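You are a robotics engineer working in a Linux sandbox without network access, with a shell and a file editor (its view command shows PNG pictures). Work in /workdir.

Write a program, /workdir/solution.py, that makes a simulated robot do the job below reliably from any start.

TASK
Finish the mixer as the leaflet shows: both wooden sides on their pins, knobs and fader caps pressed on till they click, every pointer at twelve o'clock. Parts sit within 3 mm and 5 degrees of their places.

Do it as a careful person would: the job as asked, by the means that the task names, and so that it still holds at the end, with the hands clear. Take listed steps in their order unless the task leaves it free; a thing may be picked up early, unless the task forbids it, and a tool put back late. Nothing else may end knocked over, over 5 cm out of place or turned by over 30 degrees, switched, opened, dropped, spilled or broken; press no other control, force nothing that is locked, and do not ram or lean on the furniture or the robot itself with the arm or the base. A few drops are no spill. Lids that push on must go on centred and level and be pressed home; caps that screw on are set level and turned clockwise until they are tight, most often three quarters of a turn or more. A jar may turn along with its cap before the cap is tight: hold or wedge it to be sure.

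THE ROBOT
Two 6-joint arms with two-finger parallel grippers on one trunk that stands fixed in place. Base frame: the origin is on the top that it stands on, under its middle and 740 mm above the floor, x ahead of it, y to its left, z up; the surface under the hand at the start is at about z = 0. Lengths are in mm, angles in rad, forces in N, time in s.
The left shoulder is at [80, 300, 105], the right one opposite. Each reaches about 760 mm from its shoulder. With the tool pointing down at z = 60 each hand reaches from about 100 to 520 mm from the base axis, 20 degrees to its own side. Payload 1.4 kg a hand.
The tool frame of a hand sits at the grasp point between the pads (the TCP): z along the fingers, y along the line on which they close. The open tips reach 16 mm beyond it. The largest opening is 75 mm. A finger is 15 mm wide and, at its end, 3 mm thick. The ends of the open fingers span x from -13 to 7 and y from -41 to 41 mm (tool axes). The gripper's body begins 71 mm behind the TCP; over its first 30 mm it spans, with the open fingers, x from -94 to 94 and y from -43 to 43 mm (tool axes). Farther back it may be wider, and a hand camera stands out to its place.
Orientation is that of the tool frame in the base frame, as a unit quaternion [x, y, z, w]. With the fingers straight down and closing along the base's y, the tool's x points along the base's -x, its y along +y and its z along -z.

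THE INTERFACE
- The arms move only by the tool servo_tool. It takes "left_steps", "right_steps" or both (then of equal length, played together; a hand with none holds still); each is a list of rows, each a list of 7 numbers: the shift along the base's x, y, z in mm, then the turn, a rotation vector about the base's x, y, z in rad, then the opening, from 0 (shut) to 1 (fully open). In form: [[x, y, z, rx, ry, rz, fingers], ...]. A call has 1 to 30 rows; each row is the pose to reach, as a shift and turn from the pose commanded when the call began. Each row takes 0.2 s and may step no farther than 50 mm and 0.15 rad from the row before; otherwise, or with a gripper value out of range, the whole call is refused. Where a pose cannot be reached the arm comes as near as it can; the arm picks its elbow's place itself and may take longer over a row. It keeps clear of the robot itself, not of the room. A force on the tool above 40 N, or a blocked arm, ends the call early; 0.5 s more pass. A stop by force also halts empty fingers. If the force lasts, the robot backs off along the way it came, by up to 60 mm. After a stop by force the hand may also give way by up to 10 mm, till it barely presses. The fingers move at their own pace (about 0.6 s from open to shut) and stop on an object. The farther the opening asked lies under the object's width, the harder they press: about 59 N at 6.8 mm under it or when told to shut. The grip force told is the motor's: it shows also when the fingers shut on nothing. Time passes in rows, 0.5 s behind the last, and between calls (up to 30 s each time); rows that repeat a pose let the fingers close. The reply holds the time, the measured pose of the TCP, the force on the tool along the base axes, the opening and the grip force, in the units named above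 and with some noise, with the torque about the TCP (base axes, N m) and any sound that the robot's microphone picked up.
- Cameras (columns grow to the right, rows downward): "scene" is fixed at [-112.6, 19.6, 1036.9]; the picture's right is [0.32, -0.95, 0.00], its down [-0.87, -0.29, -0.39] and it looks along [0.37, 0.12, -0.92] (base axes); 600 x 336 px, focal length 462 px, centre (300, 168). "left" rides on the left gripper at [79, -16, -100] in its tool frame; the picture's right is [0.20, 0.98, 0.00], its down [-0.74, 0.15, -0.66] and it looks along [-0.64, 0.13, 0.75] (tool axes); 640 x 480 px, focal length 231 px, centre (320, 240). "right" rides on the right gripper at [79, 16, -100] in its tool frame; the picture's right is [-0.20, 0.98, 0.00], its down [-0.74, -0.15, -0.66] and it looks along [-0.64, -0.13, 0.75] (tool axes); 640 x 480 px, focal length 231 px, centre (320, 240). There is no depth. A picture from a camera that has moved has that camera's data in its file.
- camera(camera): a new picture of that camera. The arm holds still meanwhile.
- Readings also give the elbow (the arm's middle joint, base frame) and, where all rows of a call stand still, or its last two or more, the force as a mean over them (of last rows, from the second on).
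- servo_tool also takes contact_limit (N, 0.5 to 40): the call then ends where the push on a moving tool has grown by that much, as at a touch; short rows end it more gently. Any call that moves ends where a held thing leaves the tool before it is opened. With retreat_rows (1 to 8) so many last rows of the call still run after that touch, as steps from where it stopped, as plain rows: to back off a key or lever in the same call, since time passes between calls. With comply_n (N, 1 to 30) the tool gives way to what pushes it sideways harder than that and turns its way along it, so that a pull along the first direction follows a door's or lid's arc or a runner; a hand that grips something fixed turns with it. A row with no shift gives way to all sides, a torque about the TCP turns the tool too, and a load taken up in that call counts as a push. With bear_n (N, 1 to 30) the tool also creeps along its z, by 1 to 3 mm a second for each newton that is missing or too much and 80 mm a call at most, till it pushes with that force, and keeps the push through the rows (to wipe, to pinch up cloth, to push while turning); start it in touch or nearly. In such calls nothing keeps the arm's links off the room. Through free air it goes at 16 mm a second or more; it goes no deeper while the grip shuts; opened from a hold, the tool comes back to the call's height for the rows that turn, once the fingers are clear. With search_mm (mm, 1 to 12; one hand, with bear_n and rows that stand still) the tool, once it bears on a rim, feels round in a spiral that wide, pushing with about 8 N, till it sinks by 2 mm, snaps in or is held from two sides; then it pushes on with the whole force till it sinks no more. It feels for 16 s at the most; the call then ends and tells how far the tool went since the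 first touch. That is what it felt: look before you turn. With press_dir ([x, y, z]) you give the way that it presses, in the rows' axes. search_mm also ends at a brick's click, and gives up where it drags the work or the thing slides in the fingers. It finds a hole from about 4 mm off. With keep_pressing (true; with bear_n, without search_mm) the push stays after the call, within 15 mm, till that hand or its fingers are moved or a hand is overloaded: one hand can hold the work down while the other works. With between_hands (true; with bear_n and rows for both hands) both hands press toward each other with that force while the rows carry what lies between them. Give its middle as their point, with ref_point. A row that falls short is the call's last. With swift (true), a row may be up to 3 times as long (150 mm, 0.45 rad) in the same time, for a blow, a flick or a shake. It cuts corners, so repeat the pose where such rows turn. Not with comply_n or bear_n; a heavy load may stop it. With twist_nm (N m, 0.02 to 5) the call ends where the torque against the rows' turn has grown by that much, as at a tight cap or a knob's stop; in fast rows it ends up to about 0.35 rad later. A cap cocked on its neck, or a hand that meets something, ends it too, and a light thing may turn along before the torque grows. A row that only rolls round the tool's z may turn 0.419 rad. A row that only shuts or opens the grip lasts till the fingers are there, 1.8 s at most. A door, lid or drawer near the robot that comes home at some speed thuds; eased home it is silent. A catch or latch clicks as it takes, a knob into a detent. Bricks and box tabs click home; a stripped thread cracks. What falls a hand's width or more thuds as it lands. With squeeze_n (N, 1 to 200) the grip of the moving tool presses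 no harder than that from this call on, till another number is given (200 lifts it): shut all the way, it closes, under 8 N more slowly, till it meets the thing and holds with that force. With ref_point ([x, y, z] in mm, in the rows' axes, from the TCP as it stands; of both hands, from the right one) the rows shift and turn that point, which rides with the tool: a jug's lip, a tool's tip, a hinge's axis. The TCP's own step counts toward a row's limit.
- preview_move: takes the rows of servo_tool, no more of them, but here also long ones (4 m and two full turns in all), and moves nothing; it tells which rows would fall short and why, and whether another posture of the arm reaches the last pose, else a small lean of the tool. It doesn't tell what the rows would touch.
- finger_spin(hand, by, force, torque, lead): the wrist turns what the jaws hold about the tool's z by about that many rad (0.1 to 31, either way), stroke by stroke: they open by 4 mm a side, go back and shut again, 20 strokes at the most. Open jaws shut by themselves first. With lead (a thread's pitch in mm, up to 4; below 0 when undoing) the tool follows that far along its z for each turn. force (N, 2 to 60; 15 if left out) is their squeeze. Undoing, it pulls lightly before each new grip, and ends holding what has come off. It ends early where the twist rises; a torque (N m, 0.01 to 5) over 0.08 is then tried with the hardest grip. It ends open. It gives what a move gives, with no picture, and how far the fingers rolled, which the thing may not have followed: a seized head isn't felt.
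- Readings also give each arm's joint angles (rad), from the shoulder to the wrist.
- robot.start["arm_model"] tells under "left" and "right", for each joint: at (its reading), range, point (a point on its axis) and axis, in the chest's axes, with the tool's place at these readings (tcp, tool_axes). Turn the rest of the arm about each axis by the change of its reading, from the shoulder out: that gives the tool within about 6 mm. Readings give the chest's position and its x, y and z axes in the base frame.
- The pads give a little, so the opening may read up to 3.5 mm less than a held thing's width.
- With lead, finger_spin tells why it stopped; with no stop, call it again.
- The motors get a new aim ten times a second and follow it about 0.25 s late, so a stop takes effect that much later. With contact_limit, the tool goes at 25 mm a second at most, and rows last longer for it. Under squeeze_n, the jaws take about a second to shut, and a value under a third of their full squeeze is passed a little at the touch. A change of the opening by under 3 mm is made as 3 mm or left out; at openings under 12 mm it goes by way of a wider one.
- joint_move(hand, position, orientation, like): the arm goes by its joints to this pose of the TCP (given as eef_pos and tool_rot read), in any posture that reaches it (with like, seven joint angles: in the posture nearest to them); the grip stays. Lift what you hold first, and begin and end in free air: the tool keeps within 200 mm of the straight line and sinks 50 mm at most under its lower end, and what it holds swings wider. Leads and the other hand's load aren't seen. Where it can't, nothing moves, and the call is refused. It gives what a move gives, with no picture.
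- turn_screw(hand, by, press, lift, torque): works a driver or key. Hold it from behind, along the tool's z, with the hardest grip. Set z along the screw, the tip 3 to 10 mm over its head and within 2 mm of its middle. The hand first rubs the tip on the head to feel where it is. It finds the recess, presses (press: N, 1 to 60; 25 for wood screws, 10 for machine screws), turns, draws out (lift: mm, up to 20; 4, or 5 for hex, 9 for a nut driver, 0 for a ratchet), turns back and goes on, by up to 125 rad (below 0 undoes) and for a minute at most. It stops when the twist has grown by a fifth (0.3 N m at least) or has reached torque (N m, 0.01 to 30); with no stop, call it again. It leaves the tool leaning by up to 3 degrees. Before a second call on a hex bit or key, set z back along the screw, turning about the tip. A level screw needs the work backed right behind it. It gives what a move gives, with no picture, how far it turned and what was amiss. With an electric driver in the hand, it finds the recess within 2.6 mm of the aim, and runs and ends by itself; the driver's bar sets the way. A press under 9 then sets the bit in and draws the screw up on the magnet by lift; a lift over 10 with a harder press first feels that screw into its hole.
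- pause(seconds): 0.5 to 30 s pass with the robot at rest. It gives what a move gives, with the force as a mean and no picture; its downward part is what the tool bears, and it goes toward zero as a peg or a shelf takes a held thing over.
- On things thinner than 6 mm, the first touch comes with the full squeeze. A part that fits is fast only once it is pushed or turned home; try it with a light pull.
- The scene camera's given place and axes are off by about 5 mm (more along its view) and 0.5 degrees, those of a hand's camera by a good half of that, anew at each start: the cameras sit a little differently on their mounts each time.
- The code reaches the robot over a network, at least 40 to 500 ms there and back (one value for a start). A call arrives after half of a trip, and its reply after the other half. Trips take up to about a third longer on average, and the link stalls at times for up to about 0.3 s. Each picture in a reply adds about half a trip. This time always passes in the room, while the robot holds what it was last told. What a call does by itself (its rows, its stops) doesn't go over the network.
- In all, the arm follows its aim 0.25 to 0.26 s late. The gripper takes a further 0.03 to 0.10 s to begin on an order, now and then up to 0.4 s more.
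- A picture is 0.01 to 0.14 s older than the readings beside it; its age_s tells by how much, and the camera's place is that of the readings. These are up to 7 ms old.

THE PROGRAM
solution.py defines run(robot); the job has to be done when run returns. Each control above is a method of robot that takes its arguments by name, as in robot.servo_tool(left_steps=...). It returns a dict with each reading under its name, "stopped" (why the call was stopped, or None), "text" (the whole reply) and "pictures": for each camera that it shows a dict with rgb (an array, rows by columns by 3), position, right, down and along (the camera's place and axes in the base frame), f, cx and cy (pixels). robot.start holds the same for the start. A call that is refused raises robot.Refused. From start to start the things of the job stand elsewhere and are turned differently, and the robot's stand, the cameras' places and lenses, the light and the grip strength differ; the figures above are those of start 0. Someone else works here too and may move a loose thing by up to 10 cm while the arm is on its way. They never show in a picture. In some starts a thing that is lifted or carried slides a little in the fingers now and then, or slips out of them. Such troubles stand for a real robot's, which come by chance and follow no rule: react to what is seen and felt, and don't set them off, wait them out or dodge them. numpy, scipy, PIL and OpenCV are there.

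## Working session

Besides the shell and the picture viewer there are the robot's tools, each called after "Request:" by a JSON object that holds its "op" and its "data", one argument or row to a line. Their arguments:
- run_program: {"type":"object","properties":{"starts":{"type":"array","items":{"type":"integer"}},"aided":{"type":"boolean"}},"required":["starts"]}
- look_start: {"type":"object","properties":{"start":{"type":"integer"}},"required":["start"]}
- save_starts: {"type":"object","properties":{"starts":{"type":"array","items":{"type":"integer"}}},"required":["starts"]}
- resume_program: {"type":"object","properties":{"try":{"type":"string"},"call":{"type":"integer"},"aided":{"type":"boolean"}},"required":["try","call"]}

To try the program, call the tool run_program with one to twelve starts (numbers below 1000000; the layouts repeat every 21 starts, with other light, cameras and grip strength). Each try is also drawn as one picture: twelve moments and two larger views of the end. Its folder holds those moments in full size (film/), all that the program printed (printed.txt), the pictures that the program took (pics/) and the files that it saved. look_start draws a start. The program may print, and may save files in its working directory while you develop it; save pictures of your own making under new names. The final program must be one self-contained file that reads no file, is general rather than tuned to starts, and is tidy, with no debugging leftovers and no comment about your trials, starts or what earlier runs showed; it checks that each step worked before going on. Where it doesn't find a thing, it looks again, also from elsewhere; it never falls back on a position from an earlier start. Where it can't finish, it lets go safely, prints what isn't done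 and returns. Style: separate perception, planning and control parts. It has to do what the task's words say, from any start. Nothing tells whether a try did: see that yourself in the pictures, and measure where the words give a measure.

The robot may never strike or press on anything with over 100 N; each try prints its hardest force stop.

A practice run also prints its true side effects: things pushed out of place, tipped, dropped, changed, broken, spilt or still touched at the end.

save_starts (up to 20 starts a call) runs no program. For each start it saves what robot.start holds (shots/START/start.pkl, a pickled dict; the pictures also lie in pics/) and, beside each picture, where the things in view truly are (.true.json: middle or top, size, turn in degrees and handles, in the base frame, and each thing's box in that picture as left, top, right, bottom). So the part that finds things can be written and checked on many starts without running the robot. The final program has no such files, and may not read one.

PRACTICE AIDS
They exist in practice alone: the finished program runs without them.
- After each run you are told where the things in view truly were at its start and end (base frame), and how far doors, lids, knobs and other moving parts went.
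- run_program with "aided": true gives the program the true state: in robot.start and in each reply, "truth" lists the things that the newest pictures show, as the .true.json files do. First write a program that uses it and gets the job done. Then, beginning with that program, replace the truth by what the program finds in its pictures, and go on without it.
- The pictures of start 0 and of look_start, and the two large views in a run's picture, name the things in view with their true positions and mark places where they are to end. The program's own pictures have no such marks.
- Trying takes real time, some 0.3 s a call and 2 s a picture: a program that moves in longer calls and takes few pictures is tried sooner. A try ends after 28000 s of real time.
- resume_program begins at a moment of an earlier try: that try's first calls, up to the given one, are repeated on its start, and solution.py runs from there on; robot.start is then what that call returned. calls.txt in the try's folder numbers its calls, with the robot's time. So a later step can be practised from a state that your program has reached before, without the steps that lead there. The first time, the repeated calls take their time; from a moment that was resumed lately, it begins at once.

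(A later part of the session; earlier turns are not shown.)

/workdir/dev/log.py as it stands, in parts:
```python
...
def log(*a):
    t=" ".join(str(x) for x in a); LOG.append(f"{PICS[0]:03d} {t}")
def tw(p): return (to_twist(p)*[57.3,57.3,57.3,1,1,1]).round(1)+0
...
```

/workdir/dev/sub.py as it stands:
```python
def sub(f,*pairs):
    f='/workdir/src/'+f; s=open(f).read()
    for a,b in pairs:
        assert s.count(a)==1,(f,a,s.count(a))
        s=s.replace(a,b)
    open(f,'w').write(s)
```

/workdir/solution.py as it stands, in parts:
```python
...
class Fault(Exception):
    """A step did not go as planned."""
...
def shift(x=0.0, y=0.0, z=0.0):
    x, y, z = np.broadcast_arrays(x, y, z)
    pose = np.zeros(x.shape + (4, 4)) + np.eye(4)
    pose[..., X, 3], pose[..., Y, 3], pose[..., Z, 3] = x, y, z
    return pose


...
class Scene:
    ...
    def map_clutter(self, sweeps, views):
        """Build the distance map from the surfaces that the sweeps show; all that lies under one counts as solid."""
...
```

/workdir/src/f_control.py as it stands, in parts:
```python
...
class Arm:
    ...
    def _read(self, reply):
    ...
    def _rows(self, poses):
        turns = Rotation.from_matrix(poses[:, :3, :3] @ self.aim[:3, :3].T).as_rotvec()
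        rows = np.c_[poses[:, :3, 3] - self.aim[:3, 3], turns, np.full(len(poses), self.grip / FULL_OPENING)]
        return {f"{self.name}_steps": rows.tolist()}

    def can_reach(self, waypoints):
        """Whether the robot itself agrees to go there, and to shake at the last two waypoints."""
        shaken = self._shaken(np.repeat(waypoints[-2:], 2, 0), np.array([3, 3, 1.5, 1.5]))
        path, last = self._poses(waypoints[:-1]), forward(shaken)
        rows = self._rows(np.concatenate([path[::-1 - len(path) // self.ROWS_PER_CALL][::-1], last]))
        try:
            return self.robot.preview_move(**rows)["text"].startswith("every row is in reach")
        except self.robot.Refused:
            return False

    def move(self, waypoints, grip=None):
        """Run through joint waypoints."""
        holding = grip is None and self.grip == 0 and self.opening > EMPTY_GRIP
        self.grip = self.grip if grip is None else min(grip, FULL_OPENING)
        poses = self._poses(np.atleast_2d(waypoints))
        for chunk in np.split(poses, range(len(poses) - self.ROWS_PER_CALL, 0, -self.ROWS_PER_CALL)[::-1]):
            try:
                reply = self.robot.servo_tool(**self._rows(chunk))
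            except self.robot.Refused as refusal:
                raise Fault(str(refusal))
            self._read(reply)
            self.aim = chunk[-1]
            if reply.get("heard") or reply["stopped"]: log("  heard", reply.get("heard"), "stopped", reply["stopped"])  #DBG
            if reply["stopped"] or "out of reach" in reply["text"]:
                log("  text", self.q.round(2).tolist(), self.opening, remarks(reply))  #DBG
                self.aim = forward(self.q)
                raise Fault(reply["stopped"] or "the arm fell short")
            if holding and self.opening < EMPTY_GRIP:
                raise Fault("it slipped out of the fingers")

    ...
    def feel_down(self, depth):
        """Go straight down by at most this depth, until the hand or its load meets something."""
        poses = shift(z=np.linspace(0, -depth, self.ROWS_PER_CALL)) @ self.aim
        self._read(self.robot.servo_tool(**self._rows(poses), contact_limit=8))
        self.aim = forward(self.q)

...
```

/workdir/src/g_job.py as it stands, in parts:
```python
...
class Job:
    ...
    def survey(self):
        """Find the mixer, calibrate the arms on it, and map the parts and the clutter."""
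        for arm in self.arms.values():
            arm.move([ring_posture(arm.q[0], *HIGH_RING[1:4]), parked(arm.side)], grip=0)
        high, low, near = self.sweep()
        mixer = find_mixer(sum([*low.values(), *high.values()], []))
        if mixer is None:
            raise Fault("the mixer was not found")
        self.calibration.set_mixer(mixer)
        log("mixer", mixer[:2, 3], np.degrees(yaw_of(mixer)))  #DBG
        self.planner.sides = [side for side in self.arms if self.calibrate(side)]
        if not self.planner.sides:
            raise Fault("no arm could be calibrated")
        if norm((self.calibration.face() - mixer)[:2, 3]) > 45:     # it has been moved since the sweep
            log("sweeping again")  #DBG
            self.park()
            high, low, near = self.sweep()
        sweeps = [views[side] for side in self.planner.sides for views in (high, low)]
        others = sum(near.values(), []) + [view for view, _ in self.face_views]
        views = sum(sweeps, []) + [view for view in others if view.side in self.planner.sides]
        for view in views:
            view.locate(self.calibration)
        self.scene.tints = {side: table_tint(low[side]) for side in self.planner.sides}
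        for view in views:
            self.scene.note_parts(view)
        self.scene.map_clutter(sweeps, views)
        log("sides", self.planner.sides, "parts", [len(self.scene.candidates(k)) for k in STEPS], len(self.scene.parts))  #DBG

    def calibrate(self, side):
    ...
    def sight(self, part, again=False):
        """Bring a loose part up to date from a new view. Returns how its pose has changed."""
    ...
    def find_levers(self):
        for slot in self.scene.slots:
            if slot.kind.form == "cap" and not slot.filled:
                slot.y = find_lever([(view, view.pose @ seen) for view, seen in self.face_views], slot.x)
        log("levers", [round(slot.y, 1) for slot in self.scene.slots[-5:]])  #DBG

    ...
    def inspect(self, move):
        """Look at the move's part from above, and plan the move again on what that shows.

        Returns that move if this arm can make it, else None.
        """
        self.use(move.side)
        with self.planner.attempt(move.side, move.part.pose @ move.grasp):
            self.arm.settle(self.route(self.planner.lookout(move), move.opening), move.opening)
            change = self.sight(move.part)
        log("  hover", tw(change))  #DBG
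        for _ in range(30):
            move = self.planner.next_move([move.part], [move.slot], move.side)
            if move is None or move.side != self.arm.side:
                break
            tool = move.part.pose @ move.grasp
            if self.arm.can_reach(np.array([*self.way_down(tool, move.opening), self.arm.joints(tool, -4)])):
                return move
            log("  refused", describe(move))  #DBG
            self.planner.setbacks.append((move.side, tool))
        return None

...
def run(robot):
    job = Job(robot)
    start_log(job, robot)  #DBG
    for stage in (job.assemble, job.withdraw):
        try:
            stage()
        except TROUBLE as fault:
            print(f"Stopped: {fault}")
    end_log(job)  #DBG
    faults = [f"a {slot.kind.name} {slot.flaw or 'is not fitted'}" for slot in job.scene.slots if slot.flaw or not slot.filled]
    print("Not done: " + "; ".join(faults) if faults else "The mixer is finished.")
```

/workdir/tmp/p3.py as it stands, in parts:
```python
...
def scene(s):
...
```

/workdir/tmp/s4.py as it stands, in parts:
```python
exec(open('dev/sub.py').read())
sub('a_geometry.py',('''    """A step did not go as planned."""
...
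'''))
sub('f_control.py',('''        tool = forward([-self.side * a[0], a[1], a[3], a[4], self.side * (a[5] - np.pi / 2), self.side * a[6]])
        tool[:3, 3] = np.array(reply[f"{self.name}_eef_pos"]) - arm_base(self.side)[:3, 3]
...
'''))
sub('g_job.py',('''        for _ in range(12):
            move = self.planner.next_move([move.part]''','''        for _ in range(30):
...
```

```bash
cd /workdir && sed -n 381,750p src/d_percep.py
```

```text
    profiles = sample(image, pixels[:, None] + offsets[:, None] * normals[:, None])
    profiles = ndimage.uniform_filter1d(profiles, span, axis=0)
    slopes, offsets = norm(profiles[:, 2:] - profiles[:, :-2]), offsets[1:-1]
    peak = np.clip((slopes * np.exp(-(offsets / reach) ** 2 / 2)).argmax(1), 1, len(offsets) - 2)
    before, top, after = np.take_along_axis(slopes, peak[:, None] + [-1, 0, 1], 1).T
    return offsets[peak] + 0.25 * np.clip((before - after) / np.minimum(before - 2 * top + after, -1e-6), -2, 2), top


def line_profiles(view, kind, pose):
    """Rows of pixel positions that cross the pointer or line, and the ink at each."""
    points, across = marking(kind)
    crossings = points[:, None] + np.linspace(-2.4, 2.4, 25)[:, None] * across
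    pixels = view.project(apply(pose, crossings))
    return pixels, sample(ink(view, kind), pixels)


def shows_marking(view, kind, pose):
    """Whether the pointer or line, if there is any, is where it belongs."""
    if not kind.marked:
        return True
    profile = line_profiles(view, kind, pose)[1][3 * (kind.form == "knob"):].mean(0)      # without a knob's bore
    middle, flank = profile[10:15].mean(), max(profile[:5].mean(), profile[-5:].mean())
    return middle - flank > 0.09 * (max(abs(middle), abs(flank)) + 10)


def line_offsets(view, kind, pose):
    """Points of the pointer or line, with normals, how far off it shows and its contrast."""
    pixels, profiles = line_profiles(view, kind, pose)
    flanks = np.linspace(profiles[:, :2].mean(1), profiles[:, -2:].mean(1), profiles.shape[1]).T
    contrast = (profiles - flanks).max(1)
    mass = np.clip(profiles - flanks - 0.25 * contrast[:, None], 1e-6, None)
    shown = (pixels * mass[..., None]).sum(1) / mass.sum(1)[:, None]
    centres = pixels[:, profiles.shape[1] // 2]
    normal = (centres[-1] - centres[0])[::-1] * [1, -1] / norm(centres[-1] - centres[0])
    return marking(kind)[0], np.tile(normal, (len(centres), 1)), (shown - centres) @ normal, contrast


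def fit_part(view, kind, pose, pivot, spread, held=False):
    """Refine a part's pose on its outline and marking. Returns it and the share of the outline that fits.

    The spread says how far the pose may be off: turns about and shifts along the pivot's axes.
    """
    rgb = view.rgb.astype(np.float32)
    image = np.dstack([rgb.mean(2) * (1.0 if kind.colour == "white" else 0.35),
                       rgb[..., 0] - rgb[..., 1], rgb[..., 2] - rgb[..., 1]])
    prior, twist = np.array(spread, float) ** -2, np.zeros(6)
    start = invert(pivot) @ pose
    for stage, reach in enumerate((5, 4, 3, 2, 2, 1.5, 1.5)):
        pose = pivot @ from_twist(twist) @ start
        if stage == 3 and kind.form == "knob" and spread[Z] > 0.1:
            twist[Z] += pointer_turn(view, kind, pose)
            pose = pivot @ from_twist(twist) @ start
        points, normals = outline(view, kind, pose)
        pixels, in_tool = view.project(apply(pose, points)), apply(invert(view.tool) @ pose, points)
        if held and kind.form != "side":
            free = (in_tool[:, X] > FINGER_FRONT + 2) | (abs(in_tool[:, Y]) < view.opening / 2 - 2.5)
        else:
            free = view.shows(pixels)
        if free.sum() < 12:
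            return pose, 0.0
        points, normals = points[free], normals[free]
        offsets, strength = edge_offsets(image, pixels[free], normals, reach, 5 if kind is SIDE_PANEL else 3)
        on_end = abs(points[:, Y]) > 90         # of a side: short, but all that tells its place lengthwise
        share = np.average((abs(offsets) < 1) & (strength > FAINT_EDGE), weights=1 + 4 * on_end)
        weights = np.clip(strength / CLEAR_EDGE, 0, 1) ** 2 / 0.6 ** 2
        if stage >= 3 and kind.marked:
            on_line, across, line, contrast = line_offsets(view, kind, pose)
            points, normals, offsets = np.r_[points, on_line], np.r_[normals, across], np.r_[offsets, line]
            weights = np.r_[weights, np.clip(contrast / 20, 0, 1) ** 2 / 0.15 ** 2]
        trials = view.project(apply(pivot @ from_twist(twist + 1e-4 * np.eye(7, 6, -1)) @ start, points))
        slope = ((trials[1:] - trials[0]) * normals).sum(-1).T / 1e-4
        change = np.zeros(6)
        for tightness in (1.5, 3, 4.5, 6):
            robust = weights / (1 + ((offsets - slope @ change) * tightness / reach) ** 2)
            change = np.linalg.solve(slope.T @ (slope * robust[:, None]) + np.diag(prior),
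                                     slope.T @ (robust * offsets) - prior * twist)
        twist += change
    return pivot @ from_twist(twist) @ start, share


def fit_standing(view, kind, pose):
    """The exact pose of a part that stands upright near this pose, and the share of its outline that fits."""
    turning = 0.2 if kind.form == "knob" else 0.08
    return fit_part(view, kind, pose, pose, [1e-4, 1e-4, turning, 3, 3, 0.01])


def recognise(view, kind, guesses, least=0.4):
    """The exact pose of a part that stands within a few mm of a guess, or None if too little of its outline fits.

    The likeliest guess comes first. This goes by outline and marking, so it also works in the hand's deep shadow.
    """
    starts = [(0, 0), (0, 5), (0, -5), (4, 0), (-4, 0)] + [(0, 10), (0, -10), (0, 15), (0, -15)] * (kind is SIDE_PANEL)
    fits = [fit_standing(view, kind, guess @ shift(*start)) for start in starts for guess in guesses]
    fits = [(pose, share) for pose, share in fits if shows_marking(view, kind, pose)]
    best = max((share for _, share in fits), default=0)
    log("  recognise", np.round([f[1] for f in fits], 2))  #DBG
    return next((pose for pose, share in fits if share > max(best - 0.08, least)), None)


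def identify(view, kind, guesses):
    """How a part of a kind lies near a guess: the shape that fits best and its pose, or None if none fits well.

    Of attitudes that fit about equally, it is upright if its marking shows, else turned as the first guess is.
    """
    starts = shift(*lattice([0, 5, -5], [0, 5, -5]).T[:, [0, 1, 2, 3, 6]])[:, None] @ turn(Z, rad(np.arange(0, 360, 45)))
    fits = [(shape, *fit_standing(view, shape, guess @ start))
            for shape in [kind, *FALLEN[kind]] for guess in guesses for start in starts.reshape(-1, 4, 4)]
    fits = [(shape, pose, share) for shape, pose, share in fits if shows_marking(view, shape, pose)]
    best = max(share for _, _, share in fits)
    log("  identify", [round(max([f[2] for f in fits if f[0] is s], default=0), 2) for s in [kind, *FALLEN[kind]]])  #DBG
    return next(((shape, pose) for shape, pose, share in fits if share > max(best - 0.08, 0.7)), None)


class Hold:
    """Where a part sits in the fingers, kept relative to the hand's camera."""

    def __init__(self, move, calibration, in_tool):
        self.move, self.kind, self.calibration = move, move.kind, calibration
        self.in_camera = invert(calibration.eye(move.side)) @ in_tool

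    @property
    def in_tool(self):
        return self.calibration.eye(self.move.side) @ self.in_camera

    @property
    def points(self):
        return apply(self.in_tool, lattice([-1, 1], np.linspace(-1, 1, 7), [0, 2]) * self.kind.half)

    @property
    def twist(self):
        """How far the part is turned in the fingers from how it was meant to be gripped."""
        return yaw_of(self.move.grasp @ self.in_tool)

    def _fit(self, view, spread, drop=0.0):
        slides = [0, 5, -5, 10, -10] if self.kind is SIDE_PANEL else [0]
        guesses = view.pose @ self.in_camera @ shift(0, slides, -drop)
        fits = [fit_part(view, self.kind, guess, guess, spread, held=True) for guess in guesses]
        best = max(share for _, share in fits)
        pose, share = next(fit for fit in fits if fit[1] > best - 0.1)
        seen = share > (0.25 if self.kind is SIDE_PANEL else 0.4)
        seen &= self.kind.form != "knob" or shows_marking(view, self.kind, pose)
        log("  hold", [round(float(share), 2) * (1 if seen else -1)], tw(invert(view.pose @ self.in_camera) @ pose))  #DBG
        if seen:
            turned = yaw_of(invert(guesses[0]) @ pose) * (self.kind.form == "knob")
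            noise = np.clip(turned / 2, -rad(1), rad(1))        # half of a knob's slight turn is the picture's error
            self.in_camera = invert(view.pose) @ pose @ turn(Z, -noise)
        return seen

    def measure(self, view):
        """Find the part right after it was gripped, when its height in the fingers is known."""
        if self.kind is SIDE_PANEL:
            return self._fit(view, [0.003, 0.003, 0.02, 1.5, 4, 0.01])
        return self._fit(view, [0.003, 0.003, 0.025, 2.5, 2.5, 0.01])

    def follow(self, view):
        """Find the part again; it may have slid down since."""
        if self.kind is SIDE_PANEL:
            return self._fit(view, [0.001, 0.001, 0.01, 0.2, 2, 0.01])
        turning = 0.018 if self.kind.form == "knob" else 0.003
        return any(self._fit(view, [0.003, 0.003, turning, 0.2, 0.2, 3], drop) for drop in (0, 5))

    def deepen(self, drop):
        """The part proved to hang that much lower. It looks as it did, so it lies farther along the line of sight."""
        sight = apply(self.in_camera, [[0, 0, self.kind.height]])[0]
        self.in_camera = shift(*sight * drop / -(sight @ self.in_camera[:3, Z])) @ self.in_camera


# ---- Everything else on the table -------------------------------------------

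def stereo_points(first, second, known):
    """Points on textured things above the table that two neighbouring views both show, but for the known bodies."""
    focal, size = 150.0, (520, 330)
    baseline = second.pose[:3, 3] - first.pose[:3, 3]
    right = baseline / norm(baseline)
    down = np.cross(first.pose[:3, Z] + second.pose[:3, Z], right)
    axes = np.c_[right, down / norm(down), np.cross(right, down / norm(down))]
    lens = np.array([[focal, 0, size[0] / 2], [0, focal, size[1] / 2], [0, 0, 1]])
    images, usable = [], []
    for view in (first, second):
        own = np.array([[view.focal, 0, view.centre[0] - 0.5], [0, view.focal, view.centre[1] - 0.5], [0, 0, 1]])
        warp = lens @ axes.T @ view.pose[:3, :3] @ np.linalg.inv(own)
        grey = cv2.GaussianBlur(cv2.cvtColor(view.rgb, cv2.COLOR_RGB2GRAY), (0, 0), 0.8)
        images.append(cv2.warpPerspective(grey, warp, size))
        unknown = np.uint8(~view.hand_mask & ~view.mask(known, 1))
        usable.append(cv2.erode(cv2.warpPerspective(unknown, warp, size), np.ones((7, 7))) > 0)
    matcher = cv2.StereoSGBM_create(0, 80, 5, P1=200, P2=1600, disp12MaxDiff=1, uniquenessRatio=12,
                                    speckleWindowSize=200, speckleRange=1)
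    disparity = matcher.compute(*images) / 16
    texture = cv2.blur(abs(cv2.Sobel(np.log(images[0] + np.float32(15)), -1, 1, 0)), (5, 5))
    rows, columns = np.nonzero((disparity > 8) & usable[0] & (texture > 0.1))
    both = usable[1][rows, np.maximum(columns - disparity[rows, columns].round().astype(int), 0)]
    rows, columns = rows[both], columns[both]
    rays = np.c_[columns, rows, np.ones(len(rows))] @ np.linalg.inv(lens).T @ axes.T
    rays *= (focal * norm(baseline) / disparity[rows, columns])[:, None]
    points, ranges, height = first.pose[:3, 3] + rays, norm(rays), first.pose[Z, 3]
    return points[(ranges > 0.76 * height) & (ranges < 2 * height) & (points[:, Z] > 14 + 0.03 * ranges)
                  & (points[:, Z] < height - 110)]


def seen_through(view, tint, points):
    """Which points have nothing but bare table behind them in this view, so that nothing is there."""
    logs, window = log_colours(view, tint), np.ones((9, 9), np.uint8)
    even = cv2.morphologyEx(logs[..., 1], cv2.MORPH_GRADIENT, window) < 0.16
    bare = even & (np.ptp(logs, axis=2) < 0.16) & (abs(logs[..., 1] + 0.05) < 0.35)
    pixels = view.project(points)
    through = view.shows(pixels) & (points[:, Z] < view.pose[Z, 3] - 0.4 * norm(points - view.pose[:3, 3]))
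    through[through] = bare[tuple(pixels[through].astype(int).T[::-1])]
    return through


# ---- All that is known of the table -----------------------------------------

@dataclass(eq=False)
class Slot:
    """A part's place on the faceplate."""
    kind: Kind
    x: float
    y: float
    filled: bool = False
    flaw: str = ""


def solid_distance(points, pose, half, rounded=False):
    """Distance to a box or an upright cylinder that stands on the pose; negative inside."""
    local = abs((points - pose[:3, 3]) @ pose[:3, :3] - [0, 0, half[Z]])
    if rounded:
        local[..., X], local[..., Y] = np.hypot(local[..., X], local[..., Y]), 0
    beyond = local - half
    return norm(np.maximum(beyond, 0)) + np.minimum(beyond.max(-1), 0)


class Scene:
    """The loose parts, the mixer's slots, and a distance map of everything else on the table."""

    CELL, CORNER, CELLS = 8.0, np.array([-160.0, -960.0, 0.0]), (125, 240, 50)
    SPOTS = lattice(np.arange(-20, 660, 20), np.arange(-760, 761, 20), [0])

    def __init__(self, calibration):
        self.calibration = calibration
        self.slots = [Slot(kind, *place) for kind in STEPS for place in kind.places]
        self.parts = []
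        self.tints = {}
        self.clutter = np.full(self.CELLS, 500.0)
        self.unseen = np.ones(len(self.SPOTS))      # the odds that a part there has gone unnoticed
        self.missing = None     # the kind of a lost part, which may have fallen over or onto the mixer

    def open_slots(self, kind):
        return [slot for slot in self.slots if slot.kind is kind and not slot.filled]

    def candidates(self, kind, least_trust=0.0):
        """The most trusted parts of a kind, one for each open slot."""
        parts = [part for part in self.parts if part.kind.upright is kind and part.trust > least_trust]
        return sorted(parts, key=lambda part: -part.trust)[:len(self.open_slots(kind))]

    def loose(self):
        likely = [part for kind in STEPS for part in self.candidates(kind)]
        return [part for part in self.parts if part in likely or part.support > SURE]

    def fitted(self):
        face = self.calibration.face()
        return [(slot.kind, face @ shift(slot.x, slot.y, slot.kind.seat)) for slot in self.slots if slot.filled]

    def is_fitted(self, pose):
        """Whether the part with this pose is one that has been fitted."""
        return any(norm((pose - home)[:3, 3]) < 12 for _, home in self.fitted())

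    def bare_controls(self):
        face = self.calibration.face()
        return [(BARE_CONTROL, face @ shift(slot.x, slot.y)) for slot in self.slots if not slot.filled]

    def note_parts(self, view, target=None):
        """Update the loose parts from a view, which is aimed at the target if any. Returns those that it shows."""
        face = self.calibration.face()
        blind = view.hand_mask | view.mask([apply(pose, kind.corners) for kind, pose in self.fitted()], 4)
        tint, kinds, sightings, shown = self.tints[view.side], list(filter(self.open_slots, STEPS)), [], []
        if self.missing in kinds:
            kinds += FALLEN[self.missing]
            off_face = ~view.mask([apply(face, DARK_FACE)], 0)
            sightings = find_parts(view, tint, [self.missing, *FALLEN[self.missing]], blind | off_face, FACE_HEIGHT)
            sightings = [part for part in sightings if part.kind.colour != "white" or stands_out(view, part)]
        blind |= view.mask([apply(face, lattice([-1, 1], [-1, 1], [-3, 14]) * [*FACE_HALF, 1])], 4)
        for sighting in sightings + find_parts(view, tint, kinds, blind):
            known = next(filter(sighting.overlaps, self.parts), None)
            if known is None:
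                self.parts.append(known := Part(sighting.kind, sighting.pose, 0.0, np.inf))
            if known is target or sighting.doubt < 1.1 * known.doubt:
                known.pose, known.doubt = sighting.pose, sighting.doubt
            known.support = min(known.support + min((350 / sighting.doubt) ** 2, 2), 4)
            shown.append(known)
        blind |= view.mask([apply(part.pose, part.kind.corners) for part in shown if part.kind is SIDE_PANEL]
                           + [apply(face, lattice([-1, 1], [-1, 1], [-48, 0]) * [*PLATE_HALF, 1])], 6)
        for part in [part for part in self.parts if part not in shown]:
            pixels = view.project(apply(part.pose, part.kind.corners))
            near = norm(part.pose[:3, 3] - view.pose[:3, 3]) < 300 and view.contains(pixels, 15).all()
            if near and not blind[tuple(pixels.astype(int).T[::-1])].any():
                if part.kind is SIDE_PANEL or recognise(view, part.kind, [part.pose]) is None:
                    self.doubt(part)
        self.unseen *= 1 - self.sight_chances(view.side, view.tool[None])[0]
        return shown

    def doubt(self, part):
        """A part did not show where it should have."""
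        part.support -= 2
        self.parts = [part for part in self.parts if part.support > 0]

    def suspect(self, pose, radius, odds):
        """A part may be anywhere this near to a pose."""
        self.unseen += odds * (norm(self.SPOTS[:, :2] - pose[:2, 3]) < radius)

    def in_sight(self, side, tools, points, ignore=None):
        """For pairs of a tool pose and a point low over the table, whether nothing stands between camera and point."""
        points = np.where(self._mixer_distance(points)[:, None] < 1, points * [1, 1, 0] + [0, 0, 2 * CONTROLS_HALF[Z]], points)
        rays = (tools @ self.calibration.eye(side))[:, :3, 3] - points
        lines = points[:, None] + np.array([[8], [22], [36], [48], [60], [80]]) * (rays / rays[:, Z:])[:, None]
        return (self.clearance(lines, ignore) > 5) & (body_clearance(lines) > -10)

    def visible(self, side, tools, points, farthest, ignore=None):
        """For each tool pose and each point low over the table, whether the hand's camera has a good view of it."""
        visible = in_view(self.calibration.eye(side), tools, points, farthest)
        i, j = np.nonzero(visible)
        visible[i, j] = self.in_sight(side, tools[i], points[j], ignore)
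        return visible

    def sight_chances(self, side, tools):
        """For each tool pose and spot of the table, the chance that a view would find a small part there."""
        distances = norm((tools @ self.calibration.eye(side))[:, None, :3, 3] - self.SPOTS)
        return self.visible(side, tools, self.SPOTS, 480) * 0.8 * np.exp(-(distances / 380) ** 4)

    def map_clutter(self, sweeps, views):
        """Build the distance map from the surfaces that the sweeps show; all that lies under one counts as solid."""
        sides = [apply(part.pose, part.kind.corners) for part in self.candidates(SIDE_PANEL, SURE)]
        points = np.vstack([stereo_points(*pair, sides) for sweep in sweeps for pair in zip(sweep, sweep[1:])])
        points = points[sum(seen_through(view, self.tints[view.side], points) for view in views) < 2]
        points = points[(self._mixer_distance(points) > 25) & (body_clearance(points[:, None] * [1, 1, 0]) > 58)]
        for part in self.loose():
            points = points[solid_distance(points, part.pose, part.kind.half) > 22]
        edges = [low + self.CELL * np.arange(count + 1) for low, count in zip(self.CORNER, self.CELLS)]
        counts = np.histogramdd(points, edges)[0]
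        labels, count = ndimage.label(counts >= 2, np.ones((3, 3, 3)))
        surface = (np.bincount(labels.ravel()) >= 30)[labels] & (labels > 0)
        solid = np.logical_or.accumulate(surface[..., ::-1], 2)[..., ::-1]
        if solid.any():
            self.clutter = (ndimage.distance_transform_edt(~solid) - ndimage.distance_transform_edt(solid)) * self.CELL

    def _mixer_distance(self, points):
        foot = self.calibration.face() @ shift(z=-FACE_HEIGHT)
        return np.minimum(solid_distance(points, foot, np.r_[PLATE_HALF, FACE_HEIGHT / 2]),
                          solid_distance(points, foot, CONTROLS_HALF))

    def clearance(self, points, ignore=None, on_mixer=None, leeway=0.0):
        """For each set of points, the gap to the nearest thing.

        For a hand that works on the mixer, a list of the things to keep clear of takes the mixer's place.
        The clutter is only roughly known: its distance counts half, and the leeway is added to that.
        """
        cells = np.moveaxis((points - self.CORNER) / self.CELL - 0.5, -1, 0)
        gaps = ndimage.map_coordinates(self.clutter, cells, order=1, mode="nearest").min(-1) / 2 - 3 + leeway
        if on_mixer is None:
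            gaps = np.minimum(gaps, self._mixer_distance(points).min(-1))
        low, high = points.min(-2), points.max(-2)
        loose = [(part.kind, part.pose) for part in self.loose() if part is not ignore]
        for kind, pose in self.fitted() + loose + (on_mixer or []):
            corners = apply(pose, kind.corners)
            near = (low < corners.max(0) + 30).all(-1) & (high > corners.min(0) - 30).all(-1)
            distances = solid_distance(points[near], pose, kind.half, kind.form == "knob")
            gaps[near] = np.minimum(gaps[near], distances.min(-1))
        return gaps
```

```bash
cd /workdir && cat src/e_plan.py
```

```text
# =============================================================================
# Planning
# =============================================================================

LOOK_HEIGHT = 25.0          # of the hand over its grasp, for the last look at a part
LINE_UP_HEIGHT = 23.0       # of a held part over the faceplate, for the look that aims it
CARRY_HEIGHT = 105.0        # of a carried part over the table
SIDE_GRIP = 15.0            # how far the fingertips reach down over a side
TIP = rad(68)               # of the quarter turn that a fallen part needs; it does the rest by itself
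RELAY_COST = 10.0           # of first standing a part somewhere else
BLIND_COST = 12.0           # of taking a part without a last look at it
HIGH_RING = rad(np.linspace(90, -90, 7)), 290, 300, rad(30), 0      # swings, radius, height, pitch and roll of a sweep
LOW_RING = rad(np.linspace(-90, 90, 6)), 200, 165, rad(8), 0
NEAR_RING = rad(np.linspace(60, -60, 3)), 200, 165, rad(8), rad(-90)
NO_LOAD = np.zeros((0, 3))


def ring_posture(swing, radius, z, pitch):
    """Joint angles that put the hand straight out from its base."""
    return inverse(turn(Z, swing) @ shift(radius, 0, z - arm_base(1)[Z, 3]) @ tool_attitude(0, pitch))


def sweep_postures(side, swings, radius, z, pitch, roll):
    return ring_posture(side * swings, radius, z, pitch) + [0, 0, 0, 0, 0, side * roll]


def search_postures():
    """Postures all round a base from which the hand's camera looks at the table."""
    rings = ((200, 165, 8), (280, 165, 5), (350, 150, 5), (410, 150, 15), (470, 150, 28), (290, 260, 28))
    swings = rad(np.arange(-105, 106, 15))
    return np.vstack([sweep_postures(1, swings, radius, z, rad(pitch), rad(roll))
                      for radius, z, pitch in rings for roll in (-100, -50, 0, 50, 100)])


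def parked(side):
    return ring_posture(1.2 * side, 220, 230, rad(25))


def tucked(q):
    """The same swing and roll, with the hand drawn in and up."""
    return np.r_[ring_posture(q[0], 235, 190, rad(18))[:5], q[5]]


@dataclass
class Grasps:
    """Ways to hold a kind of part: the tool's poses in its frame to take it and put it down, openings, and costs."""
    poses: np.ndarray
    puts: np.ndarray
    openings: np.ndarray
    carry_costs: np.ndarray
    fit_costs: np.ndarray


def grasps_of(kind):
    """Knobs and caps are held with the fingertips level with their undersides, sides by their top edge.

    To fit a part the grasp has to be square and not too steep, and a side's near end has to be in the camera's view.
    The other grasps will do to move a part. A knob is gripped on its ribs or right between them, lest it turns.
    For a fallen part, the grasps that fit are those with which it can be tipped as it is put down.
    """
    pitches, spares = rad([0, -12, 12, -24, 24, -36, 34, 44]), [18, 11]
    if kind is SIDE_PANEL:
        options, tips = lattice(rad([90, 270]), pitches, spares, [-25, 25, -55, 55, -80, 80]), kind.height - SIDE_GRIP
    else:
        options, tips = lattice(rad(np.arange(0, 360, 22.5)), pitches, spares, [0]), 0
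    heading, pitch, spare, offset = options.T
    attitude, finger = tool_attitude(0, pitch), finger_corners(0, 1).reshape(-1, 3)
    lowest = apply(attitude, finger)[..., Z].min(-1)
    pads = apply(attitude, [[0, 0, 9]])[:, 0, X]
    widths = np.ptp(apply(turn(Z, -heading), kind.corners)[..., Y], axis=-1).round()
    askew = (abs(np.sin(2 * heading)) > 0.1) & (kind.form != "knob")
    between_ribs = abs(np.sin(4 * heading)) * (kind.form == "knob")
    carry_costs = ((pitch / rad(24)) ** 2 + (offset / 50) ** 2 + (widths > widths.min() + 2) + 3 * askew
                   + 0.5 * between_ribs + 2 * (spare < 18))
    puts = poses = turn(Z, heading) @ shift(offset - pads, 0, tips - lowest) @ attitude
    if kind.form == "fallen":
        put_pitch, tip = pitch + TIP * np.cos(heading), turn(Y, -TIP) @ shift(z=-kind.half[Z])
        fit = (abs(np.sin(heading)) < 0.1) & (put_pitch > pitches.min() - 0.01) & (put_pitch < pitches.max() + 0.01)
        lowest = np.minimum(apply(tip, kind.corners)[:, Z].min(), apply(tip @ poses, finger)[..., Z].min(-1))
        puts, fit_costs = np.where(fit[:, None, None], shift(z=-lowest) @ tip @ poses, poses), 0.0
    else:
        fit = ~askew & (abs(pitch) < rad(25)) & (offset <= 0) & (offset > -30)
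        fit_costs = (np.maximum(pitch, 0) / rad(10)) ** 2
    return Grasps(poses, puts, widths + spare, carry_costs, np.where(fit, fit_costs, np.inf))


GRASPS = {shape: grasps_of(shape) for kind in STEPS for shape in [kind, *FALLEN[kind]]}


@dataclass
class Move:
    """One arm takes a part to its slot, or else to a free place on the table from which it can get there."""
    side: int
    part: Part
    choice: int                 # which of the grasps
    cost: float
    slot: Slot
    flip: float = 0.0           # the part's turn on the slot; symmetric parts go on either way round
    place: np.ndarray = None

    def __post_init__(self):
        self.kind, grasps = self.part.kind, GRASPS[self.part.kind]
        self.grasp, self.put, self.opening = (values[self.choice] for values in (grasps.poses, grasps.puts, grasps.openings))


class Planner:
    """Chooses arms, grasps and paths. Costs grow near things, near joint limits and near full stretch."""

    def __init__(self, scene):
        self.scene, self.calibration = scene, scene.calibration
        self.sides = []
        self.setbacks = []      # (side, tool pose) where something went wrong

    @contextmanager
    def attempt(self, side, tool):
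        """If the steps within fail, later plans shun this tool pose."""
        try:
            yield
        except Fault:
            self.setbacks.append((side, tool))
            raise

    # ---- Single poses and paths ----

    def clearance(self, side, q, opening, load=NO_LOAD, leeway=0.0, **options):
        """For each posture, the arm's gap to the nearest thing. The load is given as points in the tool frame."""
        points = np.concatenate([apply(forward(q), np.vstack([hand_points(opening, side), load])), wrist_points(q)], -2)
        points = apply(arm_base(side), points)
        true_points = apply(self.calibration.tool(side, q) @ invert(arm_base(side) @ forward(q)), points)
        own = np.minimum(body_clearance(points), pole_clearance(side, q))
        return np.minimum(self.scene.clearance(true_points, leeway=leeway, **options), (own + leeway) / 2 + 5)

    def costs(self, side, tools, openings, lift, **options):
        """The cost of working at each tool pose and lifting straight up from it."""
        q = self.calibration.joints(side, tools)
        lifted = self.calibration.joints(side, shift(z=lift) @ tools)
        margins, stretch = np.minimum(joint_margin(q), joint_margin(lifted)), np.maximum(0.65 - lifted[:, 2], 0)
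        gaps, possible = np.zeros(len(tools)), margins > 0.04
        for opening in np.unique(openings[possible]):
            chosen = possible & (openings == opening)
            gaps[chosen] = self.clearance(side, q[chosen], opening, **options)
            chosen &= gaps <= 0
            if chosen.any():
                possible[chosen] = self.clearance(side, q[chosen], opening, leeway=8, **options) > 0
        costs = (np.maximum(0.15 - margins, 0) / 0.06) ** 2 + (stretch / 0.1) ** 2 + (np.maximum(10 - gaps, 0) / 3) ** 2
        for setback in (tool for arm, tool in self.setbacks if arm == side):
            difference = to_twist(invert(setback) @ tools)
            angles = norm(difference[:, :3])
            costs += (norm(difference[:, 3:]) < 18) * (2 + 5 * (angles < 0.35) + 30 * (angles < 0.1))
        return np.where(possible, costs + 15 * (gaps <= 0), np.inf)

    def above(self, side, tool, rise, opening, load=NO_LOAD, watched=None):
        """Joint angles that far over a tool pose, leaning and shifted as little as reach and room allow.

        If a part is to be watched, the view of it counts too.
        """
        out = tool[:2, 3] - arm_base(side)[:2, 3]
        radial = turn(Z, np.arctan2(out[Y], out[X]))
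        lean, outward = lattice(rad(np.arange(-12, 41, 4)), [0, 20, 45, -15, -30, -50, -80, -120]).T
        moves = radial @ shift(outward, 0, rise) @ turn(Y, -lean) @ invert(radial)
        q = self.calibration.joints(side, shift(*tool[:3, 3]) @ moves @ shift(*-tool[:3, 3]) @ tool)
        q = np.clip(q[np.isfinite(q).all(-1)], JOINT_LOW + 0.05, JOINT_HIGH - 0.05)
        tools = self.calibration.tool(side, q)
        errors = to_twist(invert(shift(z=rise) @ tool) @ tools)
        too_low = np.maximum(tool[Z, 3] + rise - tools[:, Z, 3], 0)
        costs = (10 * norm(errors[:, :3]) + norm(errors[:, 3:]) / 10 + too_low / 2
                 + np.maximum(12 - self.clearance(side, q, opening, load), 0))
        if watched:
            points = apply(watched.pose, lattice([-1, 0, 1], [-1, 0, 1], [1]) * (watched.kind.half + [15, 15, 0]))
            costs -= 1.5 * self.scene.visible(side, tools, points, 340, ignore=watched).sum(1)
        return q[costs.argmin()]

    def lookout(self, move):
        """Joint angles well back from a move's grasp, from where its part is in view."""
        tool = move.part.pose @ move.grasp
        return self.above(move.side, shift(*-100 * tool[:2, Z]) @ tool, CARRY_HEIGHT, move.opening, watched=move.part)

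    def climb(self, side, tool, rise, opening, load):
        """Joint waypoints from just over a tool pose up to that far over it."""
        first = self.calibration.joints(side, shift(z=LOOK_HEIGHT) @ tool)
        return [first if joint_margin(first) > 0 else self.above(side, tool, LOOK_HEIGHT, opening, load),
                *(self.above(side, tool, step, opening, load) for step in np.arange(rise, 50, -40)[::-1])]

    def route(self, side, start, goal, opening, load):
        """Joint waypoints to the goal: straight if that is clear, else by way of tucked postures."""
        routes, ends = [], np.array([start, goal])
        rolled = np.c_[ends[:, :5], ends[::-1, 5]]
        for vias in ([], [tucked(goal)], [tucked(start)], [tucked(start), tucked(goal)], [rolled[0]], [rolled[1]],
                     [tucked(start), tucked(rolled[1])], [tucked(rolled[0]), tucked(goal)]):
            stops = [start, *vias, goal]
            q = np.vstack([np.linspace(a, b, 2 + int(norm((b - a) * [22, 20, 16, 12, 10, 6])))[1:]
                           for a, b in zip(stops, stops[1:])])
            lowest = apply(self.calibration.tool(side, q), np.vstack([hand_points(opening, side), load]))[..., Z].min(-1)
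            gaps = np.minimum(self.clearance(side, q, opening, load), lowest - 20)
            routes.append((np.exp(-gaps[gaps < 22] / 5).sum() + 0.2 * len(vias), stops[1:]))
            if routes[-1][0] < 0.3:
                break
        return min(routes, key=lambda route: route[0])[1]

    def calibration_postures(self, side, count=7):
        """Postures that differ as much as possible and show the faceplate from near by."""
        middle = self.calibration.face()[:3, 3]
        out = middle - arm_base(side)[:3, 3]
        options = lattice(rad([-80, -40, 0, 40, 80]), rad([0, 15, 30, 50]), [180, 230], [-50, 0, 50], [-50, 0, 50])
        tools = tool_attitude(np.arctan2(out[Y], out[X]) + options[:, 0], options[:, 1])
        cameras = tools @ camera_mount(side)
        sight = cameras[:, :3, :3] @ [0, -0.485, 0.875]
        tools[:, :3, 3] = middle + options[:, [3, 4, 2]] * [1, 1, 0] - options[:, 2:3] * sight - cameras[:, :3, 3]
        q = self.calibration.joints(side, tools)
        hands = apply(tools, hand_points(0, side))
        usable = (joint_margin(q) > 0.1) & (hands[..., X].max(-1) < middle[X] + 100) & (hands[..., Z].min(-1) > 100)
        usable[usable] = self.clearance(side, q[usable], 0) > 15 if usable.any() else False
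        options, q = options[usable], q[usable]
        if len(q) < count:
            return []
        chosen = [np.argmin(abs(options) @ [100, 100, 1, 0.7, 0.7])]
        while len(chosen) < count:
            chosen.append(np.argmax(norm((q[:, None] - q[chosen]) * [2, 1, 1, 1, 1, 0.5]).min(1)))
        return [q[chosen[0]], *sorted(q[chosen[1:]], key=lambda posture: posture[5])]

    def next_view(self, busy_side):
        """The side and joint angles from which a missing part is likeliest to show; it is likelier near the mixer."""
        scene, q, options = self.scene, search_postures(), []
        odds = scene.unseen * np.exp(-norm(scene.SPOTS - self.calibration.face()[:3, 3]) / 200)
        for side in self.sides:
            free = q[self.clearance(side, q, 0) > 14]
            gains = scene.sight_chances(side, self.calibration.tool(side, free)) @ odds
            options.append((gains.max() * (1.5 if side == busy_side else 1), side, free[gains.argmax()]))
        return max(options, key=lambda option: option[0])[1:]

    # ---- Whole moves ----

    def sees_grasp(self, side, tools, part):
        """For each tool pose at a part, whether the camera can see the part from just over it."""
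        return self.scene.in_sight(side, shift(z=LOOK_HEIGHT) @ tools, tools[:, :3, 3] * [1, 1, 0], part)

    def grasp_costs(self, side, part, tools, chosen, on_mixer=None):
        """The cost of taking or putting a part at these tool poses; their last axis runs over the chosen grasps."""
        grasps = GRASPS[part.kind]
        openings = np.broadcast_to(grasps.openings[chosen], tools.shape[:-2])
        tools = tools.reshape(-1, 4, 4)
        costs = self.costs(side, tools, openings.ravel(), LOOK_HEIGHT, ignore=part, on_mixer=on_mixer)
        costs += BLIND_COST * ~self.sees_grasp(side, tools, part)
        return costs.reshape(openings.shape) + grasps.carry_costs[chosen]

    def pick_costs(self, side, part):
        """The cost of each grasp on a part where it is."""
        on_mixer = self.scene.bare_controls() if part.on_mixer else None
        return self.grasp_costs(side, part, part.pose @ GRASPS[part.kind].poses, slice(None), on_mixer)

    def fit_costs(self, side, slot):
        """The cost of fitting a part with each grasp, and the flip that goes with it."""
        kind, grasps = slot.kind, GRASPS[slot.kind]
        flips, costs = np.arange(0, 6, kind.period), []
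        openings = np.minimum(grasps.openings, grasps.openings.min() + 10)
        for flip in flips:
            tools = shift(slot.x, slot.y, kind.seat) @ turn(Z, flip) @ grasps.poses
            lift = LINE_UP_HEIGHT - kind.seat
            marks = in_view(self.calibration.eye(side), shift(z=lift) @ tools, MARKS, 240).sum(1)
            costs.append(self.costs(side, self.calibration.face() @ tools, openings, lift, on_mixer=[])
                         + grasps.fit_costs + (np.maximum(70 - marks, 0) / 20) ** 2)
        return np.min(costs, 0), flips[np.argmin(costs, 0)]

    def free_place(self, part, putting, taking=None):
        """A clear place near the mixer to stand a part on, with its cost.

        Putting and taking each give a side and a cost for each grasp; the grasp to put it with is returned too.
        """
        kind, face = part.kind, self.calibration.face()
        spots = self.scene.SPOTS[(self.scene.unseen < 0.5) & (abs(self.scene.SPOTS[:, X] - 270) < 180)]
        spots = spots[self.scene.clearance(spots[:, None], ignore=part) > 38]
        for side, _ in filter(None, (putting, taking)):
            spots = spots[norm(spots - arm_base(side)[:3, 3]) < 490]
        spots = spots[np.argsort(norm(spots - face[:3, 3]))[:75:3]]
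        poses = (shift(*spots.T)[:, None] @ turn(Z, rad(np.arange(0, 360, 30)))).reshape(-1, 4, 4)
        body = lattice([-1, 1], np.linspace(-1, 1, 11), [0.3, 2]) * kind.half
        poses = poses[self.scene.clearance(apply(poses, body), ignore=part) > 22]
        if not len(poses):
            return np.inf, None, None
        total, grasps = norm(poses[:, :3, 3] - face[:3, 3]) / 100, []
        for (side, costs), tools in zip(filter(None, (putting, taking)), (GRASPS[kind].puts, GRASPS[kind].poses)):
            chosen = np.argsort(costs)[:3]
            table = self.grasp_costs(side, part, poses[:, None] @ tools[chosen], chosen) + costs[chosen]
            total = total + table.min(1)
            grasps.append(chosen[table.argmin(1)])
        return total.min(), poses[total.argmin()], grasps[0][total.argmin()]

    def place_to_rest(self, move):
        """Where to stand a part that is held for this move; at worst where it came from."""
        costs = np.where(np.arange(len(GRASPS[move.kind].poses)) == move.choice, 0, np.inf)
        cost, place, _ = self.free_place(move.part, (move.side, costs))
        return place if cost < np.inf else move.part.pose

    def righting_move(self, part, slot):
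        """The move that tips a fallen part, or else takes it to where that can be done; or None."""
        grasps, moves = GRASPS[part.kind], []
        tipping = grasps.fit_costs == 0
        for side in self.sides:
            picks = self.pick_costs(side, part)
            ways = [(RELAY_COST, (side, np.where(tipping, np.inf, picks)), (side, grasps.fit_costs + grasps.carry_costs))]
            if not part.on_mixer:
                ways.append((0, (side, picks + grasps.fit_costs), None))
            for extra, putting, taking in ways:
                cost, place, grasp = self.free_place(part, putting, taking)
                if cost < np.inf:
                    moves.append(Move(side, part, grasp, cost + extra, slot, place=place))
        return min(moves, key=lambda move: move.cost, default=None)

    def next_move(self, parts, slots, busy_side):
        """The next move for these parts and slots, or None. A fallen part comes first."""
        standing = [part for part in parts if part.kind.form != "fallen"]
        moves = (self.righting_move(part, slots[0]) for part in parts if part not in standing)
        return next(filter(None, moves), None) or (self.fitting_move(standing, slots, busy_side) if standing else None)

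    def fitting_move(self, parts, slots, busy_side):
        """The move to make first, in the cheapest way of bringing these parts to these slots; or None."""
        picks = np.array([[self.pick_costs(side, part) for side in self.sides] for part in parts])
        fits, flips = np.moveaxis([[self.fit_costs(side, slot) for side in self.sides] for slot in slots], 2, 0)
        picks += 0.5 * (np.array(self.sides) != busy_side)[:, None]
        direct = picks[:, None] + fits
        relayed = picks.min((1, 2))[:, None] + fits.min((1, 2)) + RELAY_COST
        best = np.minimum(direct.min((2, 3)), relayed)
        for i, j in sorted(zip(*linear_sum_assignment(np.minimum(best, 1e3))), key=lambda pair: best[pair]):
            arm, grasp = np.unravel_index(direct[i, j].argmin(), picks[i].shape)
            moves = [Move(self.sides[arm], parts[i], grasp, direct[i, j, arm, grasp], slots[j], flips[j, arm, grasp])]
            if relayed[i, j] < moves[0].cost:
                giver, taker = picks[i].min(1).argmin(), fits[j].min(1).argmin()
                cost, place, grasp = self.free_place(parts[i], (self.sides[giver], picks[i, giver]),
                                                     (self.sides[taker], fits[j, taker]))
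                if place is not None:
                    moves.append(Move(self.sides[giver], parts[i], grasp, cost + RELAY_COST, slots[j], place=place))
            move = min(moves, key=lambda move: move.cost)
            if move.cost < np.inf:
                return move
        return None
```

```bash
cd /workdir && cat > tmp/e1.py <<'EOF'
exec(open('dev/sub.py').read())
sub('f_control.py',
("""    def can_reach(self, waypoints):""",
"""    def _servo(self, poses, **options):
        try:
            reply = self.robot.servo_tool(**self._rows(poses), **options)
        except self.robot.Refused as refusal:
            raise Fault(str(refusal))
        self._read(reply)
        return reply

    def can_reach(self, waypoints):"""),
("""            try:
                reply = self.robot.servo_tool(**self._rows(chunk))
            except self.robot.Refused as refusal:
                raise Fault(str(refusal))
            self._read(reply)
            self.aim = chunk[-1]
""",
"""            reply = self._servo(chunk)
            self.aim = chunk[-1]
"""),
("""        poses = shift(z=np.linspace(0, -depth, self.ROWS_PER_CALL)) @ self.aim
        self._read(self.robot.servo_tool(**self._rows(poses), contact_limit=8))
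""",
"""        self._servo(shift(z=np.linspace(0, -depth, self.ROWS_PER_CALL)) @ self.aim, contact_limit=8)
"""))
sub('g_job.py',
("""        self.scene.map_clutter(sweeps, views)
""",
"""        self.scene.map_clutter(sweeps, views)
        self.find_levers()
"""),
("""            change = self.sight(move.part)
        log("  hover", tw(change))  #DBG
""",
"""            self.sight(move.part)
"""),
("""    faults = [f"a {slot.kind.name} {slot.flaw or 'is not fitted'}" for slot in job.scene.slots if slot.flaw or not slot.filled]
""",
"""    faults = [f"a {slot.kind.name} {slot.flaw or 'is not fitted'}"
              for slot in job.scene.slots if slot.flaw or not slot.filled]
"""))
EOF
python3 tmp/e1.py && dev/build.sh final && awk 'length>120{print FILENAME": "FNR": "length}' solution.py; cat dev/log.py; grep -n "hover" dev/*.py | head
```

```text
2049 solution.py
solution.py: 632: 122
solution.py: 889: 121
solution.py: 1094: 127
solution.py: 1254: 125
solution.py: 1344: 121
solution.py: 1451: 122
solution.py: 1737: 122


import pickle,traceback,sys
np.set_printoptions(precision=1,suppress=True,linewidth=170)
LOG=[]; REC=[]; PICS=[0]
def log(*a):
    t=" ".join(str(x) for x in a); LOG.append(f"{PICS[0]:03d} {t}")
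def tw(p): return (to_twist(p)*[57.3,57.3,57.3,1,1,1]).round(1)+0
def describe(m): return f"{'L' if m.side>0 else 'R'} at {m.part.pose[:2,3].round()} pitch {np.degrees(np.arcsin(-m.grasp[Z,X])):.0f} open {m.opening:.0f} cost {m.cost:.1f} slot {m.slot.x:.0f} {'RELAY' if m.place is not None else ''}{' FALLEN%d'%FALLEN[m.kind.upright].index(m.kind) if m.kind.form=='fallen' else ''}{' TIP' if not np.allclose(m.put,m.grasp) else ''}{' ONMIXER' if m.part.on_mixer else ''}"
def start_log(job,robot):
    global print
    pr=print
    def print(*a):
        log("!!",*a); pr(*a)
        if sys.exc_info()[0] is not None and sys.exc_info()[0] is not Fault: pr(traceback.format_exc()[-900:])
    def counted(f):
        def g(**k):
            PICS[0]+=1; return f(**k)
        return g
    class R:
        Refused=robot.Refused; start=robot.start
        servo_tool=staticmethod(counted(robot.servo_tool)); camera=staticmethod(counted(robot.camera)); preview_move=staticmethod(counted(robot.preview_move))
    for a in job.arms.values(): a.robot=R
    look=Arm.look
    def rec(self):
        v=look(self); h=job.hold
        REC.append(dict(call=PICS[0],side=v.side,q=v.q,opening=v.opening,f=v.focal,centre=v.centre,state=job.calibration.state.copy(),hold=None if h is None else (list(GRASPS).index(h.kind),h.in_camera.copy()),
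                        shapes=1,missing=job.scene.missing and STEPS.index(job.scene.missing),parts=[(list(GRASPS).index(p.kind),p.pose,p.support,p.doubt) for p in job.scene.parts],filled=[(s.filled,s.y) for s in job.scene.slots]))
        return v
    Arm.look=rec
def end_log(job):
    log("end",job.arm.reply["clock"],traceback.format_exc()[-1500:])
    open("log.txt","w").write("\n".join(LOG)+"\n")
    pickle.dump(dict(rec=REC,tints=job.scene.tints,cov=job.calibration.covariance,clutter=np.packbits(job.scene.clutter<0),sides=job.planner.sides),open("rec.pkl","wb"))
def remarks(reply): return " | ".join(l for l in reply["text"].split("\n") if not l.startswith(("left_","right_","clock","chest")))[:300]
dev/brief.py:9:        elif w[0]=='hover': cur+=f' hov{v[2:5]}' if abs(v[2])>12 or max(map(abs,v[3:5]))>5 else ''
dev/stats.py:14:            if w[1]=='hover': cur['hover']=v
```

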